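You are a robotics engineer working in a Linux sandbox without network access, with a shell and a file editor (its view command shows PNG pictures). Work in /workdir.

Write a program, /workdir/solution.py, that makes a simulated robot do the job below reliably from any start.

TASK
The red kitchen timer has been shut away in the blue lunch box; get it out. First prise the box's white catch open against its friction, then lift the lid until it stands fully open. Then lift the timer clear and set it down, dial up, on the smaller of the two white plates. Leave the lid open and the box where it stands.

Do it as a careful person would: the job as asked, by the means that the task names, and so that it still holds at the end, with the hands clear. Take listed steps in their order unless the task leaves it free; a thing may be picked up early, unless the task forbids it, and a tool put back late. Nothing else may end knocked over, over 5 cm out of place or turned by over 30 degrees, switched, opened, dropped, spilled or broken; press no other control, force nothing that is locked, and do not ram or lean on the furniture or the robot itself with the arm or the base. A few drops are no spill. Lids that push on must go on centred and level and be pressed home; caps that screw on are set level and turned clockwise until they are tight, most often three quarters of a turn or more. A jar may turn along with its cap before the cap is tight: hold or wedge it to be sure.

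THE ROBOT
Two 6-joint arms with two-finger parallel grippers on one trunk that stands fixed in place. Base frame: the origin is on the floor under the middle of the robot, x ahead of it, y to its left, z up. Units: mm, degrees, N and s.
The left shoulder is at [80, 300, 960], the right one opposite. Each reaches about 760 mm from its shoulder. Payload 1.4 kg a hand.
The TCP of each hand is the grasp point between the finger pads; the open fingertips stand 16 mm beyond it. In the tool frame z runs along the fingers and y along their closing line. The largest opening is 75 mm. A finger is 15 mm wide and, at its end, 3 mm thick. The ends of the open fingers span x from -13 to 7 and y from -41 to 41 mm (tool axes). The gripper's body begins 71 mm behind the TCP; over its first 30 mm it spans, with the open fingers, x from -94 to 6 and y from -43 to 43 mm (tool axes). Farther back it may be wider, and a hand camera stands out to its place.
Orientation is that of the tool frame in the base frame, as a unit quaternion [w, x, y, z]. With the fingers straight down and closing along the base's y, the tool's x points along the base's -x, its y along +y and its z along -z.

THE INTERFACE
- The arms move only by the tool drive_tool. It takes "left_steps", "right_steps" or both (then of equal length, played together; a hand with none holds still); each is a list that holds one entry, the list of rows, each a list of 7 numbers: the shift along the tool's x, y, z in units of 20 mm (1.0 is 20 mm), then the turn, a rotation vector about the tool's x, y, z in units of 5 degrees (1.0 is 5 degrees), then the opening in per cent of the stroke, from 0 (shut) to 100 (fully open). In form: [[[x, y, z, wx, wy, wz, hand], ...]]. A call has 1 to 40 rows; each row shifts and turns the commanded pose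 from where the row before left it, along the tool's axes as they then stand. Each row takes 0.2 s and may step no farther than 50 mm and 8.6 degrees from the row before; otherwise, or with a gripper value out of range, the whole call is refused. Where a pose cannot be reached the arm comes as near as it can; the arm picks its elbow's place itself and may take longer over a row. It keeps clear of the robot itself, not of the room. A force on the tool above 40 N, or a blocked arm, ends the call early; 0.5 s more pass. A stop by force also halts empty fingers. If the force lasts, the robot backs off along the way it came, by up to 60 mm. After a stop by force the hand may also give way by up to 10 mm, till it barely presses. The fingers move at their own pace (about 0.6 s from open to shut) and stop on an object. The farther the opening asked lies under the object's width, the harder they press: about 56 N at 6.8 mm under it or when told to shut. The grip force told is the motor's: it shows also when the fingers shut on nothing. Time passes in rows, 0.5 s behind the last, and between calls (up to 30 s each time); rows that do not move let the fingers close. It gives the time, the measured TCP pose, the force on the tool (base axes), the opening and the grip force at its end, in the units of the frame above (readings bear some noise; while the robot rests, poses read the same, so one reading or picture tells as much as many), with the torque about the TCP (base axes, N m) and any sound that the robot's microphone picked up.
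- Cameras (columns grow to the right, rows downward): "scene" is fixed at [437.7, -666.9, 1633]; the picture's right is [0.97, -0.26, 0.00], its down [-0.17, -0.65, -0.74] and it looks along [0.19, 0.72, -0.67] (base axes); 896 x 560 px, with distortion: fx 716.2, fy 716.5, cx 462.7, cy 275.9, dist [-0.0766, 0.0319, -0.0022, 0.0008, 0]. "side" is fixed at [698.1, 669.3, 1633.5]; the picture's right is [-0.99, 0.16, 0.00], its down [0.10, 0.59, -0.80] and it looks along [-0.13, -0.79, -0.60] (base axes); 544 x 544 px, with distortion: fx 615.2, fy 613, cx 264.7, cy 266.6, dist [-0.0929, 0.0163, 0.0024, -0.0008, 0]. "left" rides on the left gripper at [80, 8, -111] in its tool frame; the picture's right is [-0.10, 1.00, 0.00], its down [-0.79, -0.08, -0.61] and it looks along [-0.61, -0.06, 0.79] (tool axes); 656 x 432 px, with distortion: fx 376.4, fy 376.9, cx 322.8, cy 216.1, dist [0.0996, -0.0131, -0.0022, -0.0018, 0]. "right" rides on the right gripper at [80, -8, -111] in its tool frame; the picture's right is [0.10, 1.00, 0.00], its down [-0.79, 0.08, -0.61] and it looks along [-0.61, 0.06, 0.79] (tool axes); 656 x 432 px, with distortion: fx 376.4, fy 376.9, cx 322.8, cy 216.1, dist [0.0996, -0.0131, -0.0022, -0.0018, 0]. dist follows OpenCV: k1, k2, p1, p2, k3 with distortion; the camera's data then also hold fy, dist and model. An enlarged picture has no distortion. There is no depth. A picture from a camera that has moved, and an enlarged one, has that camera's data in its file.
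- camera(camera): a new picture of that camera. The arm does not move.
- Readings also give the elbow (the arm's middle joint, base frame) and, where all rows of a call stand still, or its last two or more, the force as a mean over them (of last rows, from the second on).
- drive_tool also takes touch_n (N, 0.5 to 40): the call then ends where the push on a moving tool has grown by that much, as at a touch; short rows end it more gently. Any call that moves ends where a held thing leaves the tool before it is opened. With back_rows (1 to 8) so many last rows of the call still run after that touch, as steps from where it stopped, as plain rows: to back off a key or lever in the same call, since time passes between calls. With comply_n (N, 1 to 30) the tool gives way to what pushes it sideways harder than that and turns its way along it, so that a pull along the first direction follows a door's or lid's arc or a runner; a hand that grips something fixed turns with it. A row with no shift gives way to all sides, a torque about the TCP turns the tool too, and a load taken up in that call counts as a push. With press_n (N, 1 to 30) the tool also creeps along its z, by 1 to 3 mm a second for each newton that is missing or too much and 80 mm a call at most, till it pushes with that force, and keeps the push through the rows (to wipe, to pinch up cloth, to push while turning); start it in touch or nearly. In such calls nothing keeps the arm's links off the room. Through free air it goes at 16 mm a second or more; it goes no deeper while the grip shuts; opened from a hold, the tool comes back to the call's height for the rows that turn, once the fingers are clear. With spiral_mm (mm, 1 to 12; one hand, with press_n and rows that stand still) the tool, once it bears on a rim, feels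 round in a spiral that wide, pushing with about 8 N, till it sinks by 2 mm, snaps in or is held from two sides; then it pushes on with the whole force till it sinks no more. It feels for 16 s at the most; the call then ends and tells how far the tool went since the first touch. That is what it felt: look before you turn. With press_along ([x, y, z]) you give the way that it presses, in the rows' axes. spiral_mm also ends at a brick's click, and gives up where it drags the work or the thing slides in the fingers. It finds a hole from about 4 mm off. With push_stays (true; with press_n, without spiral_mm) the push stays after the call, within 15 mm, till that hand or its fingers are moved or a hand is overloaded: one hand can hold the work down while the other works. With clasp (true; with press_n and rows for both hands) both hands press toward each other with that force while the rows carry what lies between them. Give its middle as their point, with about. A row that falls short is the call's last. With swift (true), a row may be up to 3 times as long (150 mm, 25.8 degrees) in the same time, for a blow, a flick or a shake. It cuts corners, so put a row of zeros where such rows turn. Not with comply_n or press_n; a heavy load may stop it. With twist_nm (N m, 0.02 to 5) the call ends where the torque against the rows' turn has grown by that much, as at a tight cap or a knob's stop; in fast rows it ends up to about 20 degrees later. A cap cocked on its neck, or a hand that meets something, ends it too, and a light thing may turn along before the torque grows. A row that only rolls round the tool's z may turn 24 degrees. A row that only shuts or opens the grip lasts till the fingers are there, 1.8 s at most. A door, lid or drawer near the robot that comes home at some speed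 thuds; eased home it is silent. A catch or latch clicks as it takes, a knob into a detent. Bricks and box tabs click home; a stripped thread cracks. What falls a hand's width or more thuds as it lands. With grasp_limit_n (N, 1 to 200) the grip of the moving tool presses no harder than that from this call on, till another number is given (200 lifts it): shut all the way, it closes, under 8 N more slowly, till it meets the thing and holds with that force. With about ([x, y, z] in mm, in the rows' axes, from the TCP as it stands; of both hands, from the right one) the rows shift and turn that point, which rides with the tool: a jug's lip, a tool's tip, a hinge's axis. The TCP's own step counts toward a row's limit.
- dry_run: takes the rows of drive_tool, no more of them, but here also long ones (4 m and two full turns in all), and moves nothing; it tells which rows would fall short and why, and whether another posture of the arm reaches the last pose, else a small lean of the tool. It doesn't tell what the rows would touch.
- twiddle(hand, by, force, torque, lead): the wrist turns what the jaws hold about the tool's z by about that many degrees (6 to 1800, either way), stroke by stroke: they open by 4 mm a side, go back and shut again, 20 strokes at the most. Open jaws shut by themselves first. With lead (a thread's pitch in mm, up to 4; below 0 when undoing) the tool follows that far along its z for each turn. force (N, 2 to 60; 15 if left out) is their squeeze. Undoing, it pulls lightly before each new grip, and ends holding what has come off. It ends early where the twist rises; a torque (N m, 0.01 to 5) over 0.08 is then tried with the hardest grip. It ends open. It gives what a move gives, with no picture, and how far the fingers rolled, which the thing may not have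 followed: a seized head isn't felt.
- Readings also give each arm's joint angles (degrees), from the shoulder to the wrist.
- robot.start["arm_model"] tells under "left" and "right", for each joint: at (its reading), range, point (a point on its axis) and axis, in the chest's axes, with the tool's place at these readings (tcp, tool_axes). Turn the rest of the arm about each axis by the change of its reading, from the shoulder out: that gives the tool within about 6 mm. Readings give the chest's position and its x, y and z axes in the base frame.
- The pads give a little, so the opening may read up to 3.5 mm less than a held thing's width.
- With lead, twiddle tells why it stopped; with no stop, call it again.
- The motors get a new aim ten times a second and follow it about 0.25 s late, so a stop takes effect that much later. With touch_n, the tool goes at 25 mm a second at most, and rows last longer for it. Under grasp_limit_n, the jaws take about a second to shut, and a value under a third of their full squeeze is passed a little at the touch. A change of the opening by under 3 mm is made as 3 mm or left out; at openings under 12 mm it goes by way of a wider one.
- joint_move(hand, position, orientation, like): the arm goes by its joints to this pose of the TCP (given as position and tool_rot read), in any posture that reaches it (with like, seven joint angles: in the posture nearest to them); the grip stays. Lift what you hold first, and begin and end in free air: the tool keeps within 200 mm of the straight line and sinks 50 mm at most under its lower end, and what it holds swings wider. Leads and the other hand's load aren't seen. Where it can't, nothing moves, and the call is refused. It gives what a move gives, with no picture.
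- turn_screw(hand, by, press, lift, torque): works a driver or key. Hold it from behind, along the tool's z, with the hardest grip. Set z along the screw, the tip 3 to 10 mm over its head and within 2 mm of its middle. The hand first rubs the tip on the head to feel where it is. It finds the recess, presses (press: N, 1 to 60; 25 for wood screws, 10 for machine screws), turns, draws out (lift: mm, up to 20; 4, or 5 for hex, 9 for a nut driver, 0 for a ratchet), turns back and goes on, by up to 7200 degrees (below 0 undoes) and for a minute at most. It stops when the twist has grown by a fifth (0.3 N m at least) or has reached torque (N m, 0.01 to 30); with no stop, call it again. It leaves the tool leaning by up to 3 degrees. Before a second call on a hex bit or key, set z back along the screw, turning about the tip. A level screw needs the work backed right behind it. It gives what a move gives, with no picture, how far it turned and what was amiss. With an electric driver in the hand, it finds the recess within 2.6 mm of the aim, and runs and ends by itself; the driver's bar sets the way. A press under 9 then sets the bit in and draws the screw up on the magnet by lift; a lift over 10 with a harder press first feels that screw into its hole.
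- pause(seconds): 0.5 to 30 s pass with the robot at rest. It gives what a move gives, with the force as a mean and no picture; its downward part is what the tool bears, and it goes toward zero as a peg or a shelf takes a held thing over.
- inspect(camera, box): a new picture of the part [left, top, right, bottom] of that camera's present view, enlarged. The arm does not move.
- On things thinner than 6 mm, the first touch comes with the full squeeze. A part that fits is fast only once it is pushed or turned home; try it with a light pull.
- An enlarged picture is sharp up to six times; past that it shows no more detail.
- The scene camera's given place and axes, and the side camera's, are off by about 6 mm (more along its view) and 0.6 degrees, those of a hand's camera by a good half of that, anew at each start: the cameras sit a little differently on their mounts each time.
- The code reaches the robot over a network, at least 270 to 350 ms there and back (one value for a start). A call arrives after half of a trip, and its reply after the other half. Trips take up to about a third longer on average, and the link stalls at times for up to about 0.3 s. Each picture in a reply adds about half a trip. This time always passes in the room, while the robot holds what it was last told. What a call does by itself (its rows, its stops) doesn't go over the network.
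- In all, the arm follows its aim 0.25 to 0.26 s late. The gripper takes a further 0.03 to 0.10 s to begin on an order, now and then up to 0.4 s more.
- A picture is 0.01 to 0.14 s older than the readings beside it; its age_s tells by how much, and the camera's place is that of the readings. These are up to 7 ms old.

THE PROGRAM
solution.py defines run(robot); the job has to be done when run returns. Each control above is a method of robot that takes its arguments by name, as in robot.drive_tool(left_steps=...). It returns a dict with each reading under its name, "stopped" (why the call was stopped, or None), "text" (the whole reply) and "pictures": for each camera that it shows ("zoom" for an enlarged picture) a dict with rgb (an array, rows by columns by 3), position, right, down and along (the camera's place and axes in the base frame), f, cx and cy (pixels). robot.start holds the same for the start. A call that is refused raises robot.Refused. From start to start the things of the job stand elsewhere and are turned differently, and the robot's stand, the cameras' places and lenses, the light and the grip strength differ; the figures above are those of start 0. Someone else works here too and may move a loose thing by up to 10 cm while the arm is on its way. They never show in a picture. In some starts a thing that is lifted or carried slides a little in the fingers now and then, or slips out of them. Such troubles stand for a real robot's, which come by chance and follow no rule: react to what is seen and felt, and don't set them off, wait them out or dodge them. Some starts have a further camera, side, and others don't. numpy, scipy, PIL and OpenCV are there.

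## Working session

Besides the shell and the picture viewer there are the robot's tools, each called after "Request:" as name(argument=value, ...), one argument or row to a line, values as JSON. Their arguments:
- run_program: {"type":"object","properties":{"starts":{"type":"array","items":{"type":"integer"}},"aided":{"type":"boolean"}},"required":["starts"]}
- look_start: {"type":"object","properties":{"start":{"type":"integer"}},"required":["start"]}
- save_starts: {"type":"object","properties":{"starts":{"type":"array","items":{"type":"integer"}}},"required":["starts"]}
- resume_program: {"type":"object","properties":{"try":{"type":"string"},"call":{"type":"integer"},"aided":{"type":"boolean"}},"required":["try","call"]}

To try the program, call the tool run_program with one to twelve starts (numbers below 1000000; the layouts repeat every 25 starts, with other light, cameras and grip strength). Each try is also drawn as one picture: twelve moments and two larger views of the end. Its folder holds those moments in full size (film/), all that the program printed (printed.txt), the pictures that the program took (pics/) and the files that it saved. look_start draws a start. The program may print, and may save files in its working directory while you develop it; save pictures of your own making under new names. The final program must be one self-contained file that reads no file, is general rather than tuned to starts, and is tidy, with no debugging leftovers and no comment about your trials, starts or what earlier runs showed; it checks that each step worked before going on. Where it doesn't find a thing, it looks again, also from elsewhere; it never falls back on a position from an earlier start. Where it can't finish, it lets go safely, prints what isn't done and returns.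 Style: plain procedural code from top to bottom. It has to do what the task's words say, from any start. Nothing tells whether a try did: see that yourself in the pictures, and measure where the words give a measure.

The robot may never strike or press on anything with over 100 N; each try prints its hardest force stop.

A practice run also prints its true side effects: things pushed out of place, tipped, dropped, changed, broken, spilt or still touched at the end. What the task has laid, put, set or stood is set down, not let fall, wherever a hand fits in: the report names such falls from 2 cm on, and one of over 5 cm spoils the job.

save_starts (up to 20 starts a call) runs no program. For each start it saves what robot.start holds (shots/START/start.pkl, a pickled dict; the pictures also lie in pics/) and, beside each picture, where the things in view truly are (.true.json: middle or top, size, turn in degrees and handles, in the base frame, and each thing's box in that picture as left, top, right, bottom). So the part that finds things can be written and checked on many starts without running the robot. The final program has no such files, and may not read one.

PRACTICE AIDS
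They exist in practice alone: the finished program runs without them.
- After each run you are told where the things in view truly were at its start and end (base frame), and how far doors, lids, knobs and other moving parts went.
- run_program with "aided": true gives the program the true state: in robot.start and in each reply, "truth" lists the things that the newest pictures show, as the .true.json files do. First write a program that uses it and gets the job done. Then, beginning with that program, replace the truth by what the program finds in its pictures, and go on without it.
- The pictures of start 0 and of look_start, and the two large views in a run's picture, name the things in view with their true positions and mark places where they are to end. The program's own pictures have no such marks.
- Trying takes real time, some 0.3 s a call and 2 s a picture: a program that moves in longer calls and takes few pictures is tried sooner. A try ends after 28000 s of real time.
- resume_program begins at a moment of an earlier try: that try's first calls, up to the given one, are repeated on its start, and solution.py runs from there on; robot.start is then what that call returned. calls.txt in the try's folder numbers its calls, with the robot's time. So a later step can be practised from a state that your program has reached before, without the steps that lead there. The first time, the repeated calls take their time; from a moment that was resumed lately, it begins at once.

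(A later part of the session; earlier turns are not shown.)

Request:
run_program(
  starts=[53,54,56,59,65,66,67,68,69,75,76,77],
  aided=true,
)

```text
start 53: the program ran to its end; ended at 208 s after 109 calls; force stops 0; side effects: none; picture: runs/021_start53/film.png
truly, at the start (base frame, mm): lunch box catch middle [594.0, -170.0, 944.0], turned to 0.0 degrees (shut 0.0, open 70.0); lunch box lid middle [667.0, -170.0, 967.0], turned to -0.0 degrees (shut 0.0, open 105.0); crumby side plate middle [665.0, 80.0, 910.0], turned -90.0 degrees; lunch box middle [670.0, -170.0, 921.0], turned -90.0 degrees; cutlery unit drawer middle [798.0, -130.0, 777.0], slid to 0.0 (shut 0.0, open 565.0)
truly, at the end (base frame, mm): lunch box catch middle [589.0, -173.0, 931.0], turned to 69.2 degrees (shut 0.0, open 70.0); lunch box lid middle [787.0, -166.0, 1010.0], turned to 105.0 degrees (shut 0.0, open 105.0); kitchen timer middle [629.0, 52.0, 926.0], turned -3.0 degrees; crumby side plate middle [665.0, 80.0, 910.0], turned -90.0 degrees; dial middle [631.0, 54.0, 956.0], turned to 0.7 degrees (shut 0.0, open 355.0); lunch box middle [675.0, -170.0, 921.0], turned -88.0 degrees
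truly, parts that move: lunch box catch turns from 0 (shut) to 70 (open) degrees: 0 at the start, 0 to 69.2 on the way, 69.2 at the end; lunch box lid turns from 0 (shut) to 105 (open) degrees: -0 at the start, -0 to 105 on the way, 105 at the end; cutlery unit drawer slides from 0 (shut) to 565 (open) mm: 0 at the start, 0 to 0 on the way, 0 at the end; dial turns from 0 (shut) to 355 (open) degrees: 0 at the start, 0 to 0.7 on the way, 0.7 at the end
Done: the lunch box stands open and the timer is on the small plate.

start 54: the program ran to its end; ended at 190 s after 99 calls; force stops 0; side effects: none; picture: runs/021_start54/film.png
truly, at the start (base frame, mm): lunch box catch middle [544.0, -170.0, 944.0], turned to 0.0 degrees (shut 0.0, open 70.0); lunch box lid middle [617.0, -170.0, 967.0], turned to -0.0 degrees (shut 0.0, open 105.0); crumby side plate middle [593.0, 115.0, 910.0], turned -102.0 degrees; lunch box middle [620.0, -170.0, 921.0], turned -90.0 degrees; cutlery unit drawer middle [748.0, -130.0, 777.0], slid to 0.0 (shut 0.0, open 565.0); used mug middle [785.0, -425.0, 947.0], turned 110.0 degrees
truly, at the end (base frame, mm): lunch box catch middle [541.0, -171.0, 931.0], turned to 70.0 degrees (shut 0.0, open 70.0); lunch box lid middle [739.0, -169.0, 1010.0], turned to 105.0 degrees (shut 0.0, open 105.0); kitchen timer middle [579.0, 107.0, 923.0], turned -87.0 degrees; crumby side plate middle [593.0, 116.0, 910.0], turned -102.0 degrees; lunch box middle [627.0, -170.0, 921.0], turned -89.0 degrees; dial middle [579.0, 107.0, 954.0], turned to 0.4 degrees (shut 0.0, open 355.0); used mug middle [785.0, -425.0, 947.0], turned 110.0 degrees; cutlery unit drawer middle [748.0, -130.0, 777.0], slid to 0.0 (shut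 0.0, open 565.0)
truly, parts that move: lunch box catch turns from 0 (shut) to 70 (open) degrees: 0 at the start, 0 to 70 on the way, 70 at the end; lunch box lid turns from 0 (shut) to 105 (open) degrees: -0 at the start, -0 to 105 on the way, 105 at the end; cutlery unit drawer slides from 0 (shut) to 565 (open) mm: 0 at the start, 0 to 0 on the way, 0 at the end; dial turns from 0 (shut) to 355 (open) degrees: 0 at the start, 0 to 0.4 on the way, 0.4 at the end
Done: the lunch box stands open and the timer is on the small plate.

start 56: the program ran to its end; ended at 192 s after 110 calls; force stops 0; side effects: none; picture: runs/021_start56/film.png
truly, at the start (base frame, mm): lunch box catch middle [594.0, -170.0, 944.0], turned to 0.0 degrees (shut 0.0, open 70.0); lunch box lid middle [667.0, -170.0, 967.0], turned to -0.0 degrees (shut 0.0, open 105.0); crumby side plate middle [608.0, 83.0, 910.0], turned 7.0 degrees; lunch box middle [670.0, -170.0, 921.0], turned -90.0 degrees; cutlery unit drawer middle [798.0, -130.0, 777.0], slid to 0.0 (shut 0.0, open 565.0)
truly, at the end (base frame, mm): lunch box catch middle [593.0, -170.0, 931.0], turned to 69.6 degrees (shut 0.0, open 70.0); lunch box lid middle [790.0, -169.0, 1010.0], turned to 105.0 degrees (shut 0.0, open 105.0); kitchen timer middle [637.0, 107.0, 923.0], turned -27.0 degrees; crumby side plate middle [608.0, 83.0, 910.0], turned 7.0 degrees; dial middle [637.0, 107.0, 954.0], turned to 0.3 degrees (shut 0.0, open 355.0); lunch box middle [678.0, -170.0, 921.0], turned -90.0 degrees
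truly, parts that move: lunch box catch turns from 0 (shut) to 70 (open) degrees: 0 at the start, 0 to 69.6 on the way, 69.6 at the end; lunch box lid turns from 0 (shut) to 105 (open) degrees: -0 at the start, -0 to 105 on the way, 105 at the end; cutlery unit drawer slides from 0 (shut) to 565 (open) mm: 0 at the start, 0 to 0 on the way, 0 at the end; dial turns from 0 (shut) to 355 (open) degrees: 0 at the start, 0 to 0.3 on the way, 0.3 at the end
Done: the lunch box stands open and the timer is on the small plate.

start 59: the program ran to its end; ended at 216 s after 117 calls; force stops 0; side effects: none; picture: runs/021_start59/film.png
truly, at the start (base frame, mm): lunch box catch middle [594.0, -170.0, 944.0], turned to 0.0 degrees (shut 0.0, open 70.0); lunch box lid middle [667.0, -170.0, 967.0], turned to -0.0 degrees (shut 0.0, open 105.0); crumby side plate middle [632.0, 80.0, 910.0], turned -94.0 degrees; lunch box middle [670.0, -170.0, 921.0], turned -90.0 degrees; cutlery unit drawer middle [798.0, -130.0, 777.0], slid to 0.0 (shut 0.0, open 565.0)
truly, at the end (base frame, mm): lunch box catch middle [587.0, -173.0, 931.0], turned to 70.0 degrees (shut 0.0, open 70.0); lunch box lid middle [784.0, -166.0, 1010.0], turned to 105.0 degrees (shut 0.0, open 105.0); kitchen timer middle [640.0, 52.0, 923.0], turned -17.0 degrees; crumby side plate middle [632.0, 80.0, 910.0], turned -94.0 degrees; lunch box middle [672.0, -170.0, 921.0], turned -88.0 degrees; dial middle [640.0, 52.0, 954.0], turned to 0.0 degrees (shut 0.0, open 355.0)
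truly, parts that move: lunch box catch turns from 0 (shut) to 70 (open) degrees: 0 at the start, 0 to 70 on the way, 70 at the end; lunch box lid turns from 0 (shut) to 105 (open) degrees: -0 at the start, -0 to 105 on the way, 105 at the end; cutlery unit drawer slides from 0 (shut) to 565 (open) mm: 0 at the start, 0 to 0 on the way, 0 at the end; dial turns from 0 (shut) to 355 (open) degrees: 0 at the start, 0 to 3.3 on the way, 0 at the end
Done: the lunch box stands open and the timer is on the small plate.

start 65: the program ran to its end; ended at 191 s after 114 calls; force stops 0; side effects: none; picture: runs/021_start65/film.png
truly, at the start (base frame, mm): lunch box catch middle [594.0, -120.0, 944.0], turned to 0.0 degrees (shut 0.0, open 70.0); lunch box lid middle [667.0, -120.0, 967.0], turned to -0.0 degrees (shut 0.0, open 105.0); crumby side plate middle [624.0, 152.0, 910.0], turned -85.0 degrees; lunch box middle [670.0, -120.0, 921.0], turned -90.0 degrees
truly, at the end (base frame, mm): lunch box catch middle [588.0, -122.0, 931.0], turned to 68.9 degrees (shut 0.0, open 70.0); lunch box lid middle [786.0, -119.0, 1010.0], turned to 105.0 degrees (shut 0.0, open 105.0); kitchen timer middle [635.0, 157.0, 923.0], turned -62.0 degrees; crumby side plate middle [624.0, 154.0, 910.0], turned -85.0 degrees; dial middle [635.0, 157.0, 954.0], turned to 0.1 degrees (shut 0.0, open 355.0); lunch box middle [674.0, -121.0, 921.0], turned -89.0 degrees; used mug middle [835.0, -375.0, 947.0], turned 110.0 degrees
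truly, parts that move: lunch box catch turns from 0 (shut) to 70 (open) degrees: 0 at the start, 0 to 68.9 on the way, 68.9 at the end; lunch box lid turns from 0 (shut) to 105 (open) degrees: -0 at the start, -0 to 105 on the way, 105 at the end; cutlery unit drawer slides from 0 (shut) to 565 (open) mm: 0 at the start, 0 to 0 on the way, 0 at the end; dial turns from 0 (shut) to 355 (open) degrees: 0 at the start, 0 to 0.1 on the way, 0.1 at the end
Done: the lunch box stands open and the timer is on the small plate.

start 66: the program ran to its end; ended at 210 s after 116 calls; force stops 0; side effects: none; picture: runs/021_start66/film.png
truly, at the start (base frame, mm): lunch box catch middle [544.0, -120.0, 944.0], turned to 0.0 degrees (shut 0.0, open 70.0); lunch box lid middle [617.0, -120.0, 967.0], turned to -0.0 degrees (shut 0.0, open 105.0); crumby side plate middle [610.0, 118.0, 910.0], turned 87.0 degrees; lunch box middle [620.0, -120.0, 921.0], turned -90.0 degrees; used mug middle [785.0, -375.0, 947.0], turned 110.0 degrees; cutlery unit drawer middle [748.0, -80.0, 777.0], slid to 0.0 (shut 0.0, open 565.0)
truly, at the end (base frame, mm): lunch box catch middle [543.0, -138.0, 931.0], turned to 70.0 degrees (shut 0.0, open 70.0); lunch box lid middle [740.0, -126.0, 1010.0], turned to 105.0 degrees (shut 0.0, open 105.0); kitchen timer middle [605.0, 125.0, 923.0], turned -45.0 degrees; crumby side plate middle [613.0, 118.0, 910.0], turned 83.0 degrees; dial middle [605.0, 125.0, 954.0], turned to 0.0 degrees (shut 0.0, open 355.0); lunch box middle [629.0, -133.0, 921.0], turned -86.0 degrees; used mug middle [785.0, -375.0, 947.0], turned 110.0 degrees
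truly, parts that move: lunch box catch turns from 0 (shut) to 70 (open) degrees: 0 at the start, 0 to 70 on the way, 70 at the end; lunch box lid turns from 0 (shut) to 105 (open) degrees: -0 at the start, -0 to 105 on the way, 105 at the end; cutlery unit drawer slides from 0 (shut) to 565 (open) mm: 0 at the start, 0 to 0 on the way, 0 at the end; dial turns from 0 (shut) to 355 (open) degrees: 0 at the start, 0 to 0 on the way, 0 at the end
Done: the lunch box stands open and the timer is on the small plate.

start 67: the program ran to its end; ended at 254 s after 148 calls; force stops 0; side effects: none; picture: runs/021_start67/film.png
truly, at the start (base frame, mm): lunch box catch middle [544.0, -170.0, 944.0], turned to 0.0 degrees (shut 0.0, open 70.0); lunch box lid middle [617.0, -170.0, 967.0], turned to -0.0 degrees (shut 0.0, open 105.0); crumby side plate middle [588.0, 75.0, 910.0], turned -75.0 degrees; lunch box middle [620.0, -170.0, 921.0], turned -90.0 degrees; cutlery unit drawer middle [748.0, -130.0, 777.0], slid to 0.0 (shut 0.0, open 565.0); used mug middle [785.0, -425.0, 947.0], turned 110.0 degrees
truly, at the end (base frame, mm): lunch box catch middle [539.0, -174.0, 931.0], turned to 69.0 degrees (shut 0.0, open 70.0); lunch box lid middle [736.0, -168.0, 1010.0], turned to 105.0 degrees (shut 0.0, open 105.0); kitchen timer middle [597.0, 67.0, 923.0], turned -85.0 degrees; crumby side plate middle [588.0, 75.0, 910.0], turned -74.0 degrees; lunch box middle [625.0, -171.0, 921.0], turned -88.0 degrees; dial middle [597.0, 67.0, 954.0], turned to 0.4 degrees (shut 0.0, open 355.0); used mug middle [785.0, -425.0, 947.0], turned 110.0 degrees; cutlery unit drawer middle [748.0, -130.0, 777.0], slid to 0.0 (shut 0.0, open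 565.0)
truly, parts that move: lunch box catch turns from 0 (shut) to 70 (open) degrees: 0 at the start, 0 to 69 on the way, 69 at the end; lunch box lid turns from 0 (shut) to 105 (open) degrees: -0 at the start, -0 to 105 on the way, 105 at the end; cutlery unit drawer slides from 0 (shut) to 565 (open) mm: 0 at the start, 0 to 0 on the way, 0 at the end; dial turns from 0 (shut) to 355 (open) degrees: 0 at the start, 0 to 1 on the way, 0.4 at the end
Done: the lunch box stands open and the timer is on the small plate.

start 68: the program ran to its end; ended at 194 s after 101 calls; force stops 0; side effects: none; picture: runs/021_start68/film.png
truly, at the start (base frame, mm): lunch box catch middle [544.0, -120.0, 944.0], turned to 0.0 degrees (shut 0.0, open 70.0); lunch box lid middle [617.0, -120.0, 967.0], turned to -0.0 degrees (shut 0.0, open 105.0); crumby side plate middle [595.0, 116.0, 910.0], turned -78.0 degrees; lunch box middle [620.0, -120.0, 921.0], turned -90.0 degrees; used mug middle [785.0, -375.0, 947.0], turned 110.0 degrees; cutlery unit drawer middle [748.0, -80.0, 777.0], slid to 0.0 (shut 0.0, open 565.0)
truly, at the end (base frame, mm): lunch box catch middle [538.0, -122.0, 931.0], turned to 69.2 degrees (shut 0.0, open 70.0); lunch box lid middle [736.0, -115.0, 1010.0], turned to 105.0 degrees (shut 0.0, open 105.0); kitchen timer middle [583.0, 94.0, 923.0], turned -30.0 degrees; crumby side plate middle [595.0, 116.0, 910.0], turned -78.0 degrees; dial middle [583.0, 94.0, 954.0], turned to 0.4 degrees (shut 0.0, open 355.0); lunch box middle [624.0, -119.0, 921.0], turned -88.0 degrees; used mug middle [785.0, -375.0, 947.0], turned 110.0 degrees
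truly, parts that move: lunch box catch turns from 0 (shut) to 70 (open) degrees: 0 at the start, 0 to 69.2 on the way, 69.2 at the end; lunch box lid turns from 0 (shut) to 105 (open) degrees: -0 at the start, -0 to 105 on the way, 105 at the end; cutlery unit drawer slides from 0 (shut) to 565 (open) mm: 0 at the start, 0 to 0 on the way, 0 at the end; dial turns from 0 (shut) to 355 (open) degrees: 0 at the start, 0 to 0.4 on the way, 0.4 at the end
Done: the lunch box stands open and the timer is on the small plate.

start 69: the program ran to its end; ended at 265 s after 150 calls; force stops 0; side effects: none; picture: runs/021_start69/film.png
truly, at the start (base frame, mm): lunch box catch middle [544.0, -120.0, 944.0], turned to 0.0 degrees (shut 0.0, open 70.0); lunch box lid middle [617.0, -120.0, 967.0], turned to -0.0 degrees (shut 0.0, open 105.0); crumby side plate middle [601.0, 143.0, 910.0], turned -177.0 degrees; lunch box middle [620.0, -120.0, 921.0], turned -90.0 degrees; used mug middle [785.0, -375.0, 947.0], turned 110.0 degrees; cutlery unit drawer middle [748.0, -80.0, 777.0], slid to 0.0 (shut 0.0, open 565.0)
truly, at the end (base frame, mm): lunch box catch middle [540.0, -190.0, 931.0], turned to 70.0 degrees (shut 0.0, open 70.0); lunch box lid middle [723.0, -115.0, 1010.0], turned to 105.0 degrees (shut 0.0, open 105.0); kitchen timer middle [696.0, 27.0, 917.0], turned 2.0 degrees; crumby side plate middle [601.0, 148.0, 910.0], turned -174.0 degrees; lunch box middle [619.0, -158.0, 921.0], turned -68.0 degrees; used mug middle [785.0, -375.0, 947.0], turned 110.0 degrees; dial middle [696.0, 27.0, 948.0], turned to 0.0 degrees (shut 0.0, open 355.0)
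truly, parts that move: lunch box catch turns from 0 (shut) to 70 (open) degrees: 0 at the start, 0 to 70 on the way, 70 at the end; lunch box lid turns from 0 (shut) to 105 (open) degrees: -0 at the start, -0 to 105 on the way, 105 at the end; cutlery unit drawer slides from 0 (shut) to 565 (open) mm: 0 at the start, 0 to 0 on the way, 0 at the end; dial turns from 0 (shut) to 355 (open) degrees: 0 at the start, 0 to 1.6 on the way, 0 at the end
Stopped, as the timer is out of reach. Not done: stand the timer on the small plate.

start 75: the program ran to its end; ended at 177 s after 108 calls; force stops 0; side effects: none; picture: runs/021_start75/film.png
truly, at the start (base frame, mm): lunch box catch middle [594.0, -220.0, 944.0], turned to 0.0 degrees (shut 0.0, open 70.0); lunch box lid middle [667.0, -220.0, 967.0], turned to -0.0 degrees (shut 0.0, open 105.0); crumby side plate middle [671.0, 63.0, 910.0], turned 171.0 degrees; lunch box middle [670.0, -220.0, 921.0], turned -90.0 degrees; cutlery unit drawer middle [798.0, -180.0, 777.0], slid to 0.0 (shut 0.0, open 565.0)
truly, at the end (base frame, mm): lunch box catch middle [592.0, -225.0, 931.0], turned to 70.0 degrees (shut 0.0, open 70.0); lunch box lid middle [790.0, -219.0, 1010.0], turned to 105.0 degrees (shut 0.0, open 105.0); kitchen timer middle [647.0, 52.0, 923.0], turned -65.0 degrees; crumby side plate middle [669.0, 62.0, 910.0], turned 171.0 degrees; lunch box middle [678.0, -222.0, 921.0], turned -88.0 degrees; dial middle [647.0, 52.0, 954.0], turned to 0.0 degrees (shut 0.0, open 355.0)
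truly, parts that move: lunch box catch turns from 0 (shut) to 70 (open) degrees: 0 at the start, 0 to 70 on the way, 70 at the end; lunch box lid turns from 0 (shut) to 105 (open) degrees: -0 at the start, -0 to 105 on the way, 105 at the end; cutlery unit drawer slides from 0 (shut) to 565 (open) mm: 0 at the start, 0 to 0 on the way, 0 at the end; dial turns from 0 (shut) to 355 (open) degrees: 0 at the start, 0 to 0.1 on the way, 0 at the end
Done: the lunch box stands open and the timer is on the small plate.

start 76: the program ran to its end; ended at 228 s after 129 calls; force stops 0; side effects: none; picture: runs/021_start76/film.png
truly, at the start (base frame, mm): lunch box catch middle [544.0, -170.0, 944.0], turned to 0.0 degrees (shut 0.0, open 70.0); lunch box lid middle [617.0, -170.0, 967.0], turned to -0.0 degrees (shut 0.0, open 105.0); crumby side plate middle [680.0, 106.0, 910.0], turned 90.0 degrees; lunch box middle [620.0, -170.0, 921.0], turned -90.0 degrees; cutlery unit drawer middle [748.0, -130.0, 777.0], slid to 0.0 (shut 0.0, open 565.0); used mug middle [785.0, -425.0, 947.0], turned 110.0 degrees
truly, at the end (base frame, mm): lunch box catch middle [547.0, -170.0, 931.0], turned to 70.0 degrees (shut 0.0, open 70.0); lunch box lid middle [744.0, -170.0, 1010.0], turned to 105.0 degrees (shut 0.0, open 105.0); kitchen timer middle [690.0, 111.0, 923.0], turned -57.0 degrees; crumby side plate middle [680.0, 106.0, 910.0], turned 90.0 degrees; lunch box middle [632.0, -170.0, 921.0], turned -90.0 degrees; dial middle [690.0, 111.0, 954.0], turned to 0.0 degrees (shut 0.0, open 355.0); used mug middle [785.0, -425.0, 947.0], turned 110.0 degrees
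truly, parts that move: lunch box catch turns from 0 (shut) to 70 (open) degrees: 0 at the start, 0 to 70 on the way, 70 at the end; lunch box lid turns from 0 (shut) to 105 (open) degrees: -0 at the start, -0 to 105 on the way, 105 at the end; cutlery unit drawer slides from 0 (shut) to 565 (open) mm: 0 at the start, 0 to 0 on the way, 0 at the end; dial turns from 0 (shut) to 355 (open) degrees: 0 at the start, 0 to 0.1 on the way, 0 at the end; clip jaw turns from -20 (shut) to 24 (open) degrees: -0 at the start, -0 to -0 on the way, -0 at the end
Done: the lunch box stands open and the timer is on the small plate.

start 77: the program ran to its end; ended at 183 s after 103 calls; force stops 0; side effects: none; picture: runs/021_start77/film.png
truly, at the start (base frame, mm): lunch box catch middle [594.0, -220.0, 944.0], turned to 0.0 degrees (shut 0.0, open 70.0); lunch box lid middle [667.0, -220.0, 967.0], turned to -0.0 degrees (shut 0.0, open 105.0); crumby side plate middle [639.0, 60.0, 910.0], turned -150.0 degrees; lunch box middle [670.0, -220.0, 921.0], turned -90.0 degrees; cutlery unit drawer middle [798.0, -180.0, 777.0], slid to 0.0 (shut 0.0, open 565.0)
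truly, at the end (base frame, mm): lunch box catch middle [586.0, -228.0, 931.0], turned to 68.8 degrees (shut 0.0, open 70.0); lunch box lid middle [783.0, -215.0, 1010.0], turned to 105.0 degrees (shut 0.0, open 105.0); kitchen timer middle [624.0, 40.0, 923.0], turned 17.0 degrees; crumby side plate middle [639.0, 60.0, 910.0], turned -150.0 degrees; lunch box middle [672.0, -222.0, 921.0], turned -86.0 degrees; dial middle [624.0, 40.0, 954.0], turned to 0.0 degrees (shut 0.0, open 355.0)
truly, parts that move: lunch box catch turns from 0 (shut) to 70 (open) degrees: 0 at the start, 0 to 68.8 on the way, 68.8 at the end; lunch box lid turns from 0 (shut) to 105 (open) degrees: -0 at the start, -0 to 105 on the way, 105 at the end; cutlery unit drawer slides from 0 (shut) to 565 (open) mm: 0 at the start, 0 to 0 on the way, 0 at the end; dial turns from 0 (shut) to 355 (open) degrees: 0 at the start, 0 to 0 on the way, 0 at the end
Done: the lunch box stands open and the timer is on the small plate.
```

```bash
cd /workdir/dev; ls; cat build.sh; wc -l main.py; sed -n 1,330p main.py
```

```text
base.py
build.sh
cam.py
dbg.py
dbg2.py
drop.py
exp.py
kin.py
lib.py
main.py
main_v1.py
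main_v2.py
main_v3.py
model.py
ov.py
shape.py
show.py
sm.py
t.py
t10.py
t11.py
t12.py
t13.py
t14.py
t15.py
t16.py
t2.py
t3.py
t4.py
t5.py
t6.py
t7.py
t8.py
t9.py
tips.py
vis0.py
x1.py
x2.py
#!/bin/bash
cd /workdir/dev; cat main.py dbg2.py $@ > ../solution.py; python3 -m py_compile ../solution.py && echo built
989 main.py
"""Open the lunch box (catch, then lid) and stand the kitchen timer on the small plate.

Poses are 4 x 4 matrices, lengths are in mm and angles in degrees. Things are found by fitting
their outlines to the pictures. The same fits tell how far a hand truly is from its reading.
"""
import cv2
import numpy as np
from scipy.ndimage import gaussian_filter1d, map_coordinates
from scipy.optimize import least_squares
from scipy.spatial.transform import Rotation


class Halt(Exception):
    """The job cannot go on; the text says why."""


# ---------------------------------------------------------------- geometry

def turn(vector):
    return Rotation.from_rotvec(vector, degrees=True).as_matrix()


def turn_vector(axes):
    return Rotation.from_matrix(axes).as_rotvec(degrees=True)


def frame(position, axes=np.eye(3)):
    pose = np.eye(4)
    pose[:3, :3], pose[:3, 3] = axes, position
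    return pose


def tool(position, pitch, yaw=0.0):
    """Tool pose with a level closing line; pitch 0 points down, 90 points ahead."""
    return frame(position, turn([0, 0, yaw]) @ turn([0, 180 - pitch, 0]))


def carry(pose, points):
    return np.asarray(points, float) @ pose[:3, :3].T + pose[:3, 3]


def nudge(pose, change):
    return frame(pose[:3, 3] + change[:3], turn(change[3:]) @ pose[:3, :3])


def gap(pose, goal):
    return np.r_[goal[:3, 3] - pose[:3, 3], turn_vector(goal[:3, :3] @ pose[:3, :3].T)]


def swing(pivot, vector):
    axes = turn(vector)
    return frame(pivot - axes @ pivot, axes)


def heading(pose):
    return np.degrees(np.arctan2(-pose[0, 1], pose[1, 1]))


def pitch_of(pose):
    return np.degrees(np.arccos(np.clip(-pose[2, 2], -1, 1)))


def level_gap(first, second):
    return np.linalg.norm((first - second)[:2])


def circle(radius, z):
    angles = np.radians(np.arange(0, 360, 6))
    return np.c_[radius * np.cos(angles), radius * np.sin(angles), np.full(len(angles), z)]


def box_ring(inset, z):
    angles = (np.repeat(np.arange(4), 8) + np.tile(np.linspace(0, 1, 8), 4)) * np.pi / 2
    corners = np.repeat([[1, 1], [-1, 1], [-1, -1], [1, -1]], 8, axis=0) * BOX_CORNER
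    return np.c_[corners + (BOX_ROUND - inset) * np.c_[np.cos(angles), np.sin(angles)], np.full(32, z)]


# ---------------------------------------------------------------- shapes

WORKTOP = 900.0

# Box frame: origin under its middle, x from the catch to the hinge, z up.
BOX_CORNER, BOX_ROUND = np.array([40.3, 76.3]), 28.7
BOX_FLOOR, BOX_RIM = 4.0, 43.0
TUB = np.vstack([box_ring(10.7, 0), box_ring(7.3, 4), box_ring(0, BOX_RIM)])
LID = np.vstack([box_ring(0, 44), box_ring(3.1, 66.2), box_ring(6.2, 69.6), box_ring(8.5, 72.3)])
SHUT_BOX = np.vstack([TUB, LID])
GLOSSY_TOP = np.flatnonzero(SHUT_BOX[:, 2] > 68)
HINGE, LID_OPEN = np.array([71.0, 0, 44]), 105.0
LID_TAB, LID_RIM = np.array([-75.5, 0, 48]), np.array([-69.0, 0, 44])
CATCH = np.array([[x, y, z] for x, z in ((-79.6, 27.8), (-79.3, 58.8), (-70.3, 58.8), (-76.5, 27.8)) for y in (-20, 20)])
CATCH_PIVOT, CATCH_OPEN, CATCH_WIDTH, CATCH_GAP = np.array([-71.9, 0, 30.3]), 70.0, 40.0, 57.0

# Timer and plate: origin under the middle.
TIMER_RADIUS, TIMER_GRIP = 31.0, 37.0
HOLD_PITCHES = (46, 49, 52, 55, 58)
CAP_BASE = 51.2
TIMER_CAP = np.vstack([circle(30.6, CAP_BASE), circle(29.5, 55), circle(26, 59), circle(18.5, 61.8)])
TIMER_BANDS = [(np.vstack([circle(30.4, low), circle(30.4, high)]), red)
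               for low, high, red in ((20, 34, 0), (34, 35.6, 220), (35.6, CAP_BASE, 0))] + [(TIMER_CAP, 255)]
PLATE_RADIUS, PLATE_FLOOR, PLATE_RIM = 99.3, 6.0, 19.0
PLATE = circle(PLATE_RADIUS, PLATE_RIM)

# Tool frame: outline of one open fingertip, and the finger's slanting edge.
FINGERTIP = np.array([[6, 44, 0], [6, 40.1, 16], [6, 37.5, 16], [-6, 37.5, 16], [-16, 37.5, 0]])
FINGER_CORNER, FINGER_SLANT = np.array([-6.0, 0, 16]), np.array([-0.55, 0, -0.835])


# ---------------------------------------------------------------- arms
# An arm is a dict. "error" is a shift of the whole arm and offsets of its three wrist joints, which lead
# from its reading to its true pose. "mount" is the error of its camera's place, and "bias" and "sense"
# tell how its joints trail their command. "roll" is the turn about the fingers that keeps a held timer's dial up.

JOINTS = [0, 1, 3, 4, 5, 6]
JOINT_PLAY = np.array([0.14, 0.5, 0.4, 0.4, 0.18, 0.18])
JOINT_ROOM = np.array([4, 4, 34, 4, 4, 4.0])
AS_READ = np.zeros(6)
FULL_OPENING = 75.0


def forward(arm, joints, error):
    """Tool pose and Jacobian at these joint angles."""
    link, points, axes = frame(error[:3]), [], []
    for point, axis, angle in zip(arm["points"], arm["axes"], joints - arm["at"] + np.r_[0, 0, 0, error[3:]]):
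        points.append(carry(link, point))
        axes.append(link[:3, :3] @ axis)
        link = link @ swing(point, axis * angle)
    pose = link @ arm["home"]
    return pose, np.c_[np.radians(np.cross(axes, pose[:3, 3] - np.array(points))), axes].T


def inverse(arm, goal, joints, error, room=0.0):
    """Joint angles for a pose, or None where it is out of reach."""
    weight = np.array([1, 1, 1, 4, 4, 4.0])
    for _ in range(25):
        pose, jacobian = forward(arm, joints, error)
        miss = gap(pose, goal) * weight
        if np.linalg.norm(miss) < 0.05:
            return joints
        slope = jacobian * weight[:, None]
        change = np.linalg.solve(slope.T @ slope + 0.005 * np.eye(6), slope.T @ miss)
        change *= min(1, 20 / abs(change).max())
        joints = np.clip(joints + change, arm["range"][:, 0] + room, arm["range"][:, 1] - room)
    return None


def read_pose(reply, hand):
    w, x, y, z = reply[hand + "_tool_rot"]
    return frame(reply[hand + "_position"], Rotation.from_quat([x, y, z, w]).as_matrix())


def note(arm, reply):
    hand = arm["hand"]
    arm["read"], told = read_pose(reply, hand), np.array(reply[hand + "_joint angles"])[JOINTS]
    joints = inverse(arm, arm["read"], told, AS_READ, -10)
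    arm["joints"] = told if joints is None else joints
    arm["width"], arm["squeeze"] = reply[hand + "_gripper_width"], reply[hand + "_gripper_force"]


def new_arm(robot, hand):
    start = robot.start
    model = start["arm_model"][hand]
    chest = frame(start["chest position"], np.array(start["chest axes"]).T)
    axes = np.array(model["axis"])[JOINTS] @ chest[:3, :3].T
    arm = {"robot": robot, "hand": hand, "at": np.array(model["at"])[JOINTS], "range": np.array(model["range"])[JOINTS],
           "points": carry(chest, np.array(model["point"])[JOINTS]), "axes": axes / np.linalg.norm(axes, axis=1)[:, None],
           "home": chest @ frame(model["tcp"], Rotation.from_matrix(np.array(model["tool_axes"]).T).as_matrix()),
           "command": read_pose(start, hand), "opening": FULL_OPENING, "error": np.zeros(6), "mount": np.zeros(3),
           "bias": np.zeros(6), "unloaded": np.zeros(6), "sense": np.zeros(6), "roll": 0.0}
    note(arm, start)
    return arm


def true_pose(arm):
    return forward(arm, arm["joints"], arm["error"])[0]


def correct(arm, seen, known):
    """A thing known to stand at one pose was seen at another: put that down to the arm's error."""
    pose = known @ np.linalg.inv(seen) @ true_pose(arm)
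    arm["error"] = least_squares(lambda error: gap(forward(arm, arm["joints"], error)[0], pose), arm["error"]).x


def reaches(arm, pose):
    """Whether the pose lies within reach, with some room at every joint and the elbow still bent."""
    return inverse(arm, pose, arm["at"], arm["error"], JOINT_ROOM) is not None


def nearest_arm(arms, position):
    return min(arms, key=lambda arm: level_gap(arm["points"][0], position))


def bearing(arm, position):
    offset = position - arm["points"][0]
    return np.degrees(np.arctan2(offset[1], offset[0]))


def leaning(arm, position, pitch, yaw):
    """Tool pose at a position, pitched up as much further as the arm needs to reach it."""
    for extra in range(0, 40, 2):
        if reaches(arm, tool(position, pitch + extra, yaw)):
            return tool(position, pitch + extra, yaw)
    raise Halt("the %s hand cannot reach %s" % (arm["hand"], np.round(position)))


def between(pose, goals, step):
    """Evenly spaced poses through the goals, slowing down at the end so that the hand does not swing on."""
    poses = [pose]
    for goal in goals:
        start, change = poses[-1], gap(poses[-1], goal)
        count = int(np.ceil(max(np.linalg.norm(change[:3]) / step, np.linalg.norm(change[3:]) / min(5.0, step / 1.5), 1e-6)))
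        poses += [nudge(start, change * index / count) for index in range(1, count + 1)]
    shares = (0.6, 0.9, 1) if len(poses) > 3 else (1,)
    return poses[1:-1] + [nudge(poses[-2], gap(poses[-2], poses[-1]) * share) for share in shares]


def send(arm, rows, **options):
    """Play rows. False where the arm was stopped or fell short."""
    for first in range(0, len(rows), 40):
        reply = arm["robot"].drive_tool(**{arm["hand"] + "_steps": [rows[first:first + 40]]}, **options)
        note(arm, reply)
        if reply["stopped"] or "out of reach" in reply["text"]:
            arm["command"], arm["sense"] = arm["read"], np.zeros(6)
            return False
    return True


def move(arm, goals, opening=None, step=25.0, free=True, bias=None):
    """Pass through true poses, leading each joint by its friction and by a bias that moves in free air learn.

    A bias that is given is faded in along the way.
    """
    arm["opening"] = arm["opening"] if opening is None else opening
    poses = between(true_pose(arm), goals, step)
    biases = np.linspace(arm["bias"], arm["bias"] if bias is None else bias, len(poses) + 1)[1:]
    joints, command, sense, rows = arm["joints"], arm["command"], arm["sense"], []
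    for pose, lead in zip(poses, biases):
        solved = inverse(arm, pose, joints, arm["error"], -3)
        if solved is None:
            raise Halt("the %s hand cannot reach %s" % (arm["hand"], np.round(pose[:3, 3])))
        travel, joints = solved - joints, solved
        sense = np.where(abs(travel) > 0.08, np.sign(travel), sense)
        start, change = command, gap(command, forward(arm, joints + lead + sense * JOINT_PLAY, AS_READ)[0])
        count = int(np.ceil(max(abs(travel).max() / 8, np.linalg.norm(change[:3]) / 45, np.linalg.norm(change[3:]) / 8, 1e-6)))
        for index in range(1, count + 1):
            following = nudge(start, change * index / count)
            local, command = np.linalg.inv(command) @ following, following
            rows.append(np.r_[local[:3, 3] / 20, turn_vector(local[:3, :3]) / 5, 100 * arm["opening"] / FULL_OPENING].tolist())
    arm["command"], arm["sense"], arm["bias"] = command, sense, biases[-1]
    done = send(arm, rows)
    if done and free:
        miss = joints - arm["joints"]
        size = abs(miss).max()
        arm["bias"] = np.clip(arm["bias"] + miss * np.interp(size, [0.5, 1.2], [0.55, 0.9]) / max(1, size / 2.5), -3.5, 3.5)
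    return done


def settle(arm, goals, within=2.0, **options):
    """Move through free air and repeat the last pose until the hand rests on it."""
    done = move(arm, goals, **options)
    for _ in range(5):
        miss = gap(true_pose(arm), goals[-1])
        if not done or max(np.linalg.norm(miss[:3]), np.linalg.norm(miss[3:])) < within:
            break
        done = move(arm, goals[-1:])
    return done


def grip(arm, opening, **options):
    arm["opening"] = opening
    send(arm, [[0, 0, 0, 0, 0, 0, 100 * opening / FULL_OPENING]] * 3, **options)


def rest_pose(arm):
    """Above worktop height and back from it, out of the way of the cameras and the other arm."""
    return tool(arm["home"][:3, 3] + [0, 0, 110], 15)


def withdraw(arm):
    """Rise clear of everything on the worktop and go to rest."""
    here, rest = true_pose(arm), rest_pose(arm)
    if np.linalg.norm(here[:3, 3] - rest[:3, 3]) < 130:
        move(arm, [rest])
        return
    back = here[:3, 3] - 40 * here[:3, 2]
    back[2] = max(back[2], WORKTOP + 125)
    move(arm, [leaning(arm, back, pitch_of(here), heading(here)), leaning(arm, (back + rest[:3, 3]) / 2 + [0, 0, 15], 30, heading(here) / 2), rest])


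# ---------------------------------------------------------------- pictures

def camera_pose(picture):
    axes = np.array([picture["right"], picture["down"], picture["along"]]).T
    return frame(picture["position"], Rotation.from_matrix(axes).as_matrix())


def look(arm):
    """A picture of the hand's camera, once the hand has come to rest."""
    note(arm, arm["robot"].pause(seconds=0.6))
    picture = dict(arm["robot"].camera(camera=arm["hand"])["pictures"][arm["hand"]])
    picture["mounted"] = frame(arm["mount"]) @ np.linalg.inv(arm["read"]) @ camera_pose(picture)
    picture["pose"] = true_pose(arm) @ picture["mounted"]
    return picture


def in_camera(picture, points):
    return (np.reshape(points, (-1, 3)) - picture["pose"][:3, 3]) @ picture["pose"][:3, :3]


def lens(picture):
    matrix = np.array([[picture["f"], 0, picture["cx"]], [0, picture.get("fy", picture["f"]), picture["cy"]], [0, 0, 1.0]])
    return matrix, np.array(picture.get("dist", np.zeros(5)), float)


def project(picture, points):
    seen = in_camera(picture, points)
    x, y = np.clip(seen[:, :2] / np.maximum(seen[:, 2:], 10), -1.4, 1.4).T
    matrix, (k1, k2, p1, p2, k3) = lens(picture)
    r2 = x * x + y * y
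    radial = 1 + r2 * (k1 + r2 * (k2 + r2 * k3))
    return np.c_[x * radial + 2 * p1 * x * y + p2 * (r2 + 2 * x * x),
                 y * radial + p1 * (r2 + 2 * y * y) + 2 * p2 * x * y, np.ones(len(x))] @ matrix[:2].T


def rays(picture, pixels):
    """Directions through pixels, scaled to a depth of one."""
    flat = cv2.undistortPoints(np.array(pixels, float).reshape(-1, 1, 2), *lens(picture)).reshape(-1, 2)
    return np.c_[flat, np.ones(len(flat))] @ picture["pose"][:3, :3].T
```

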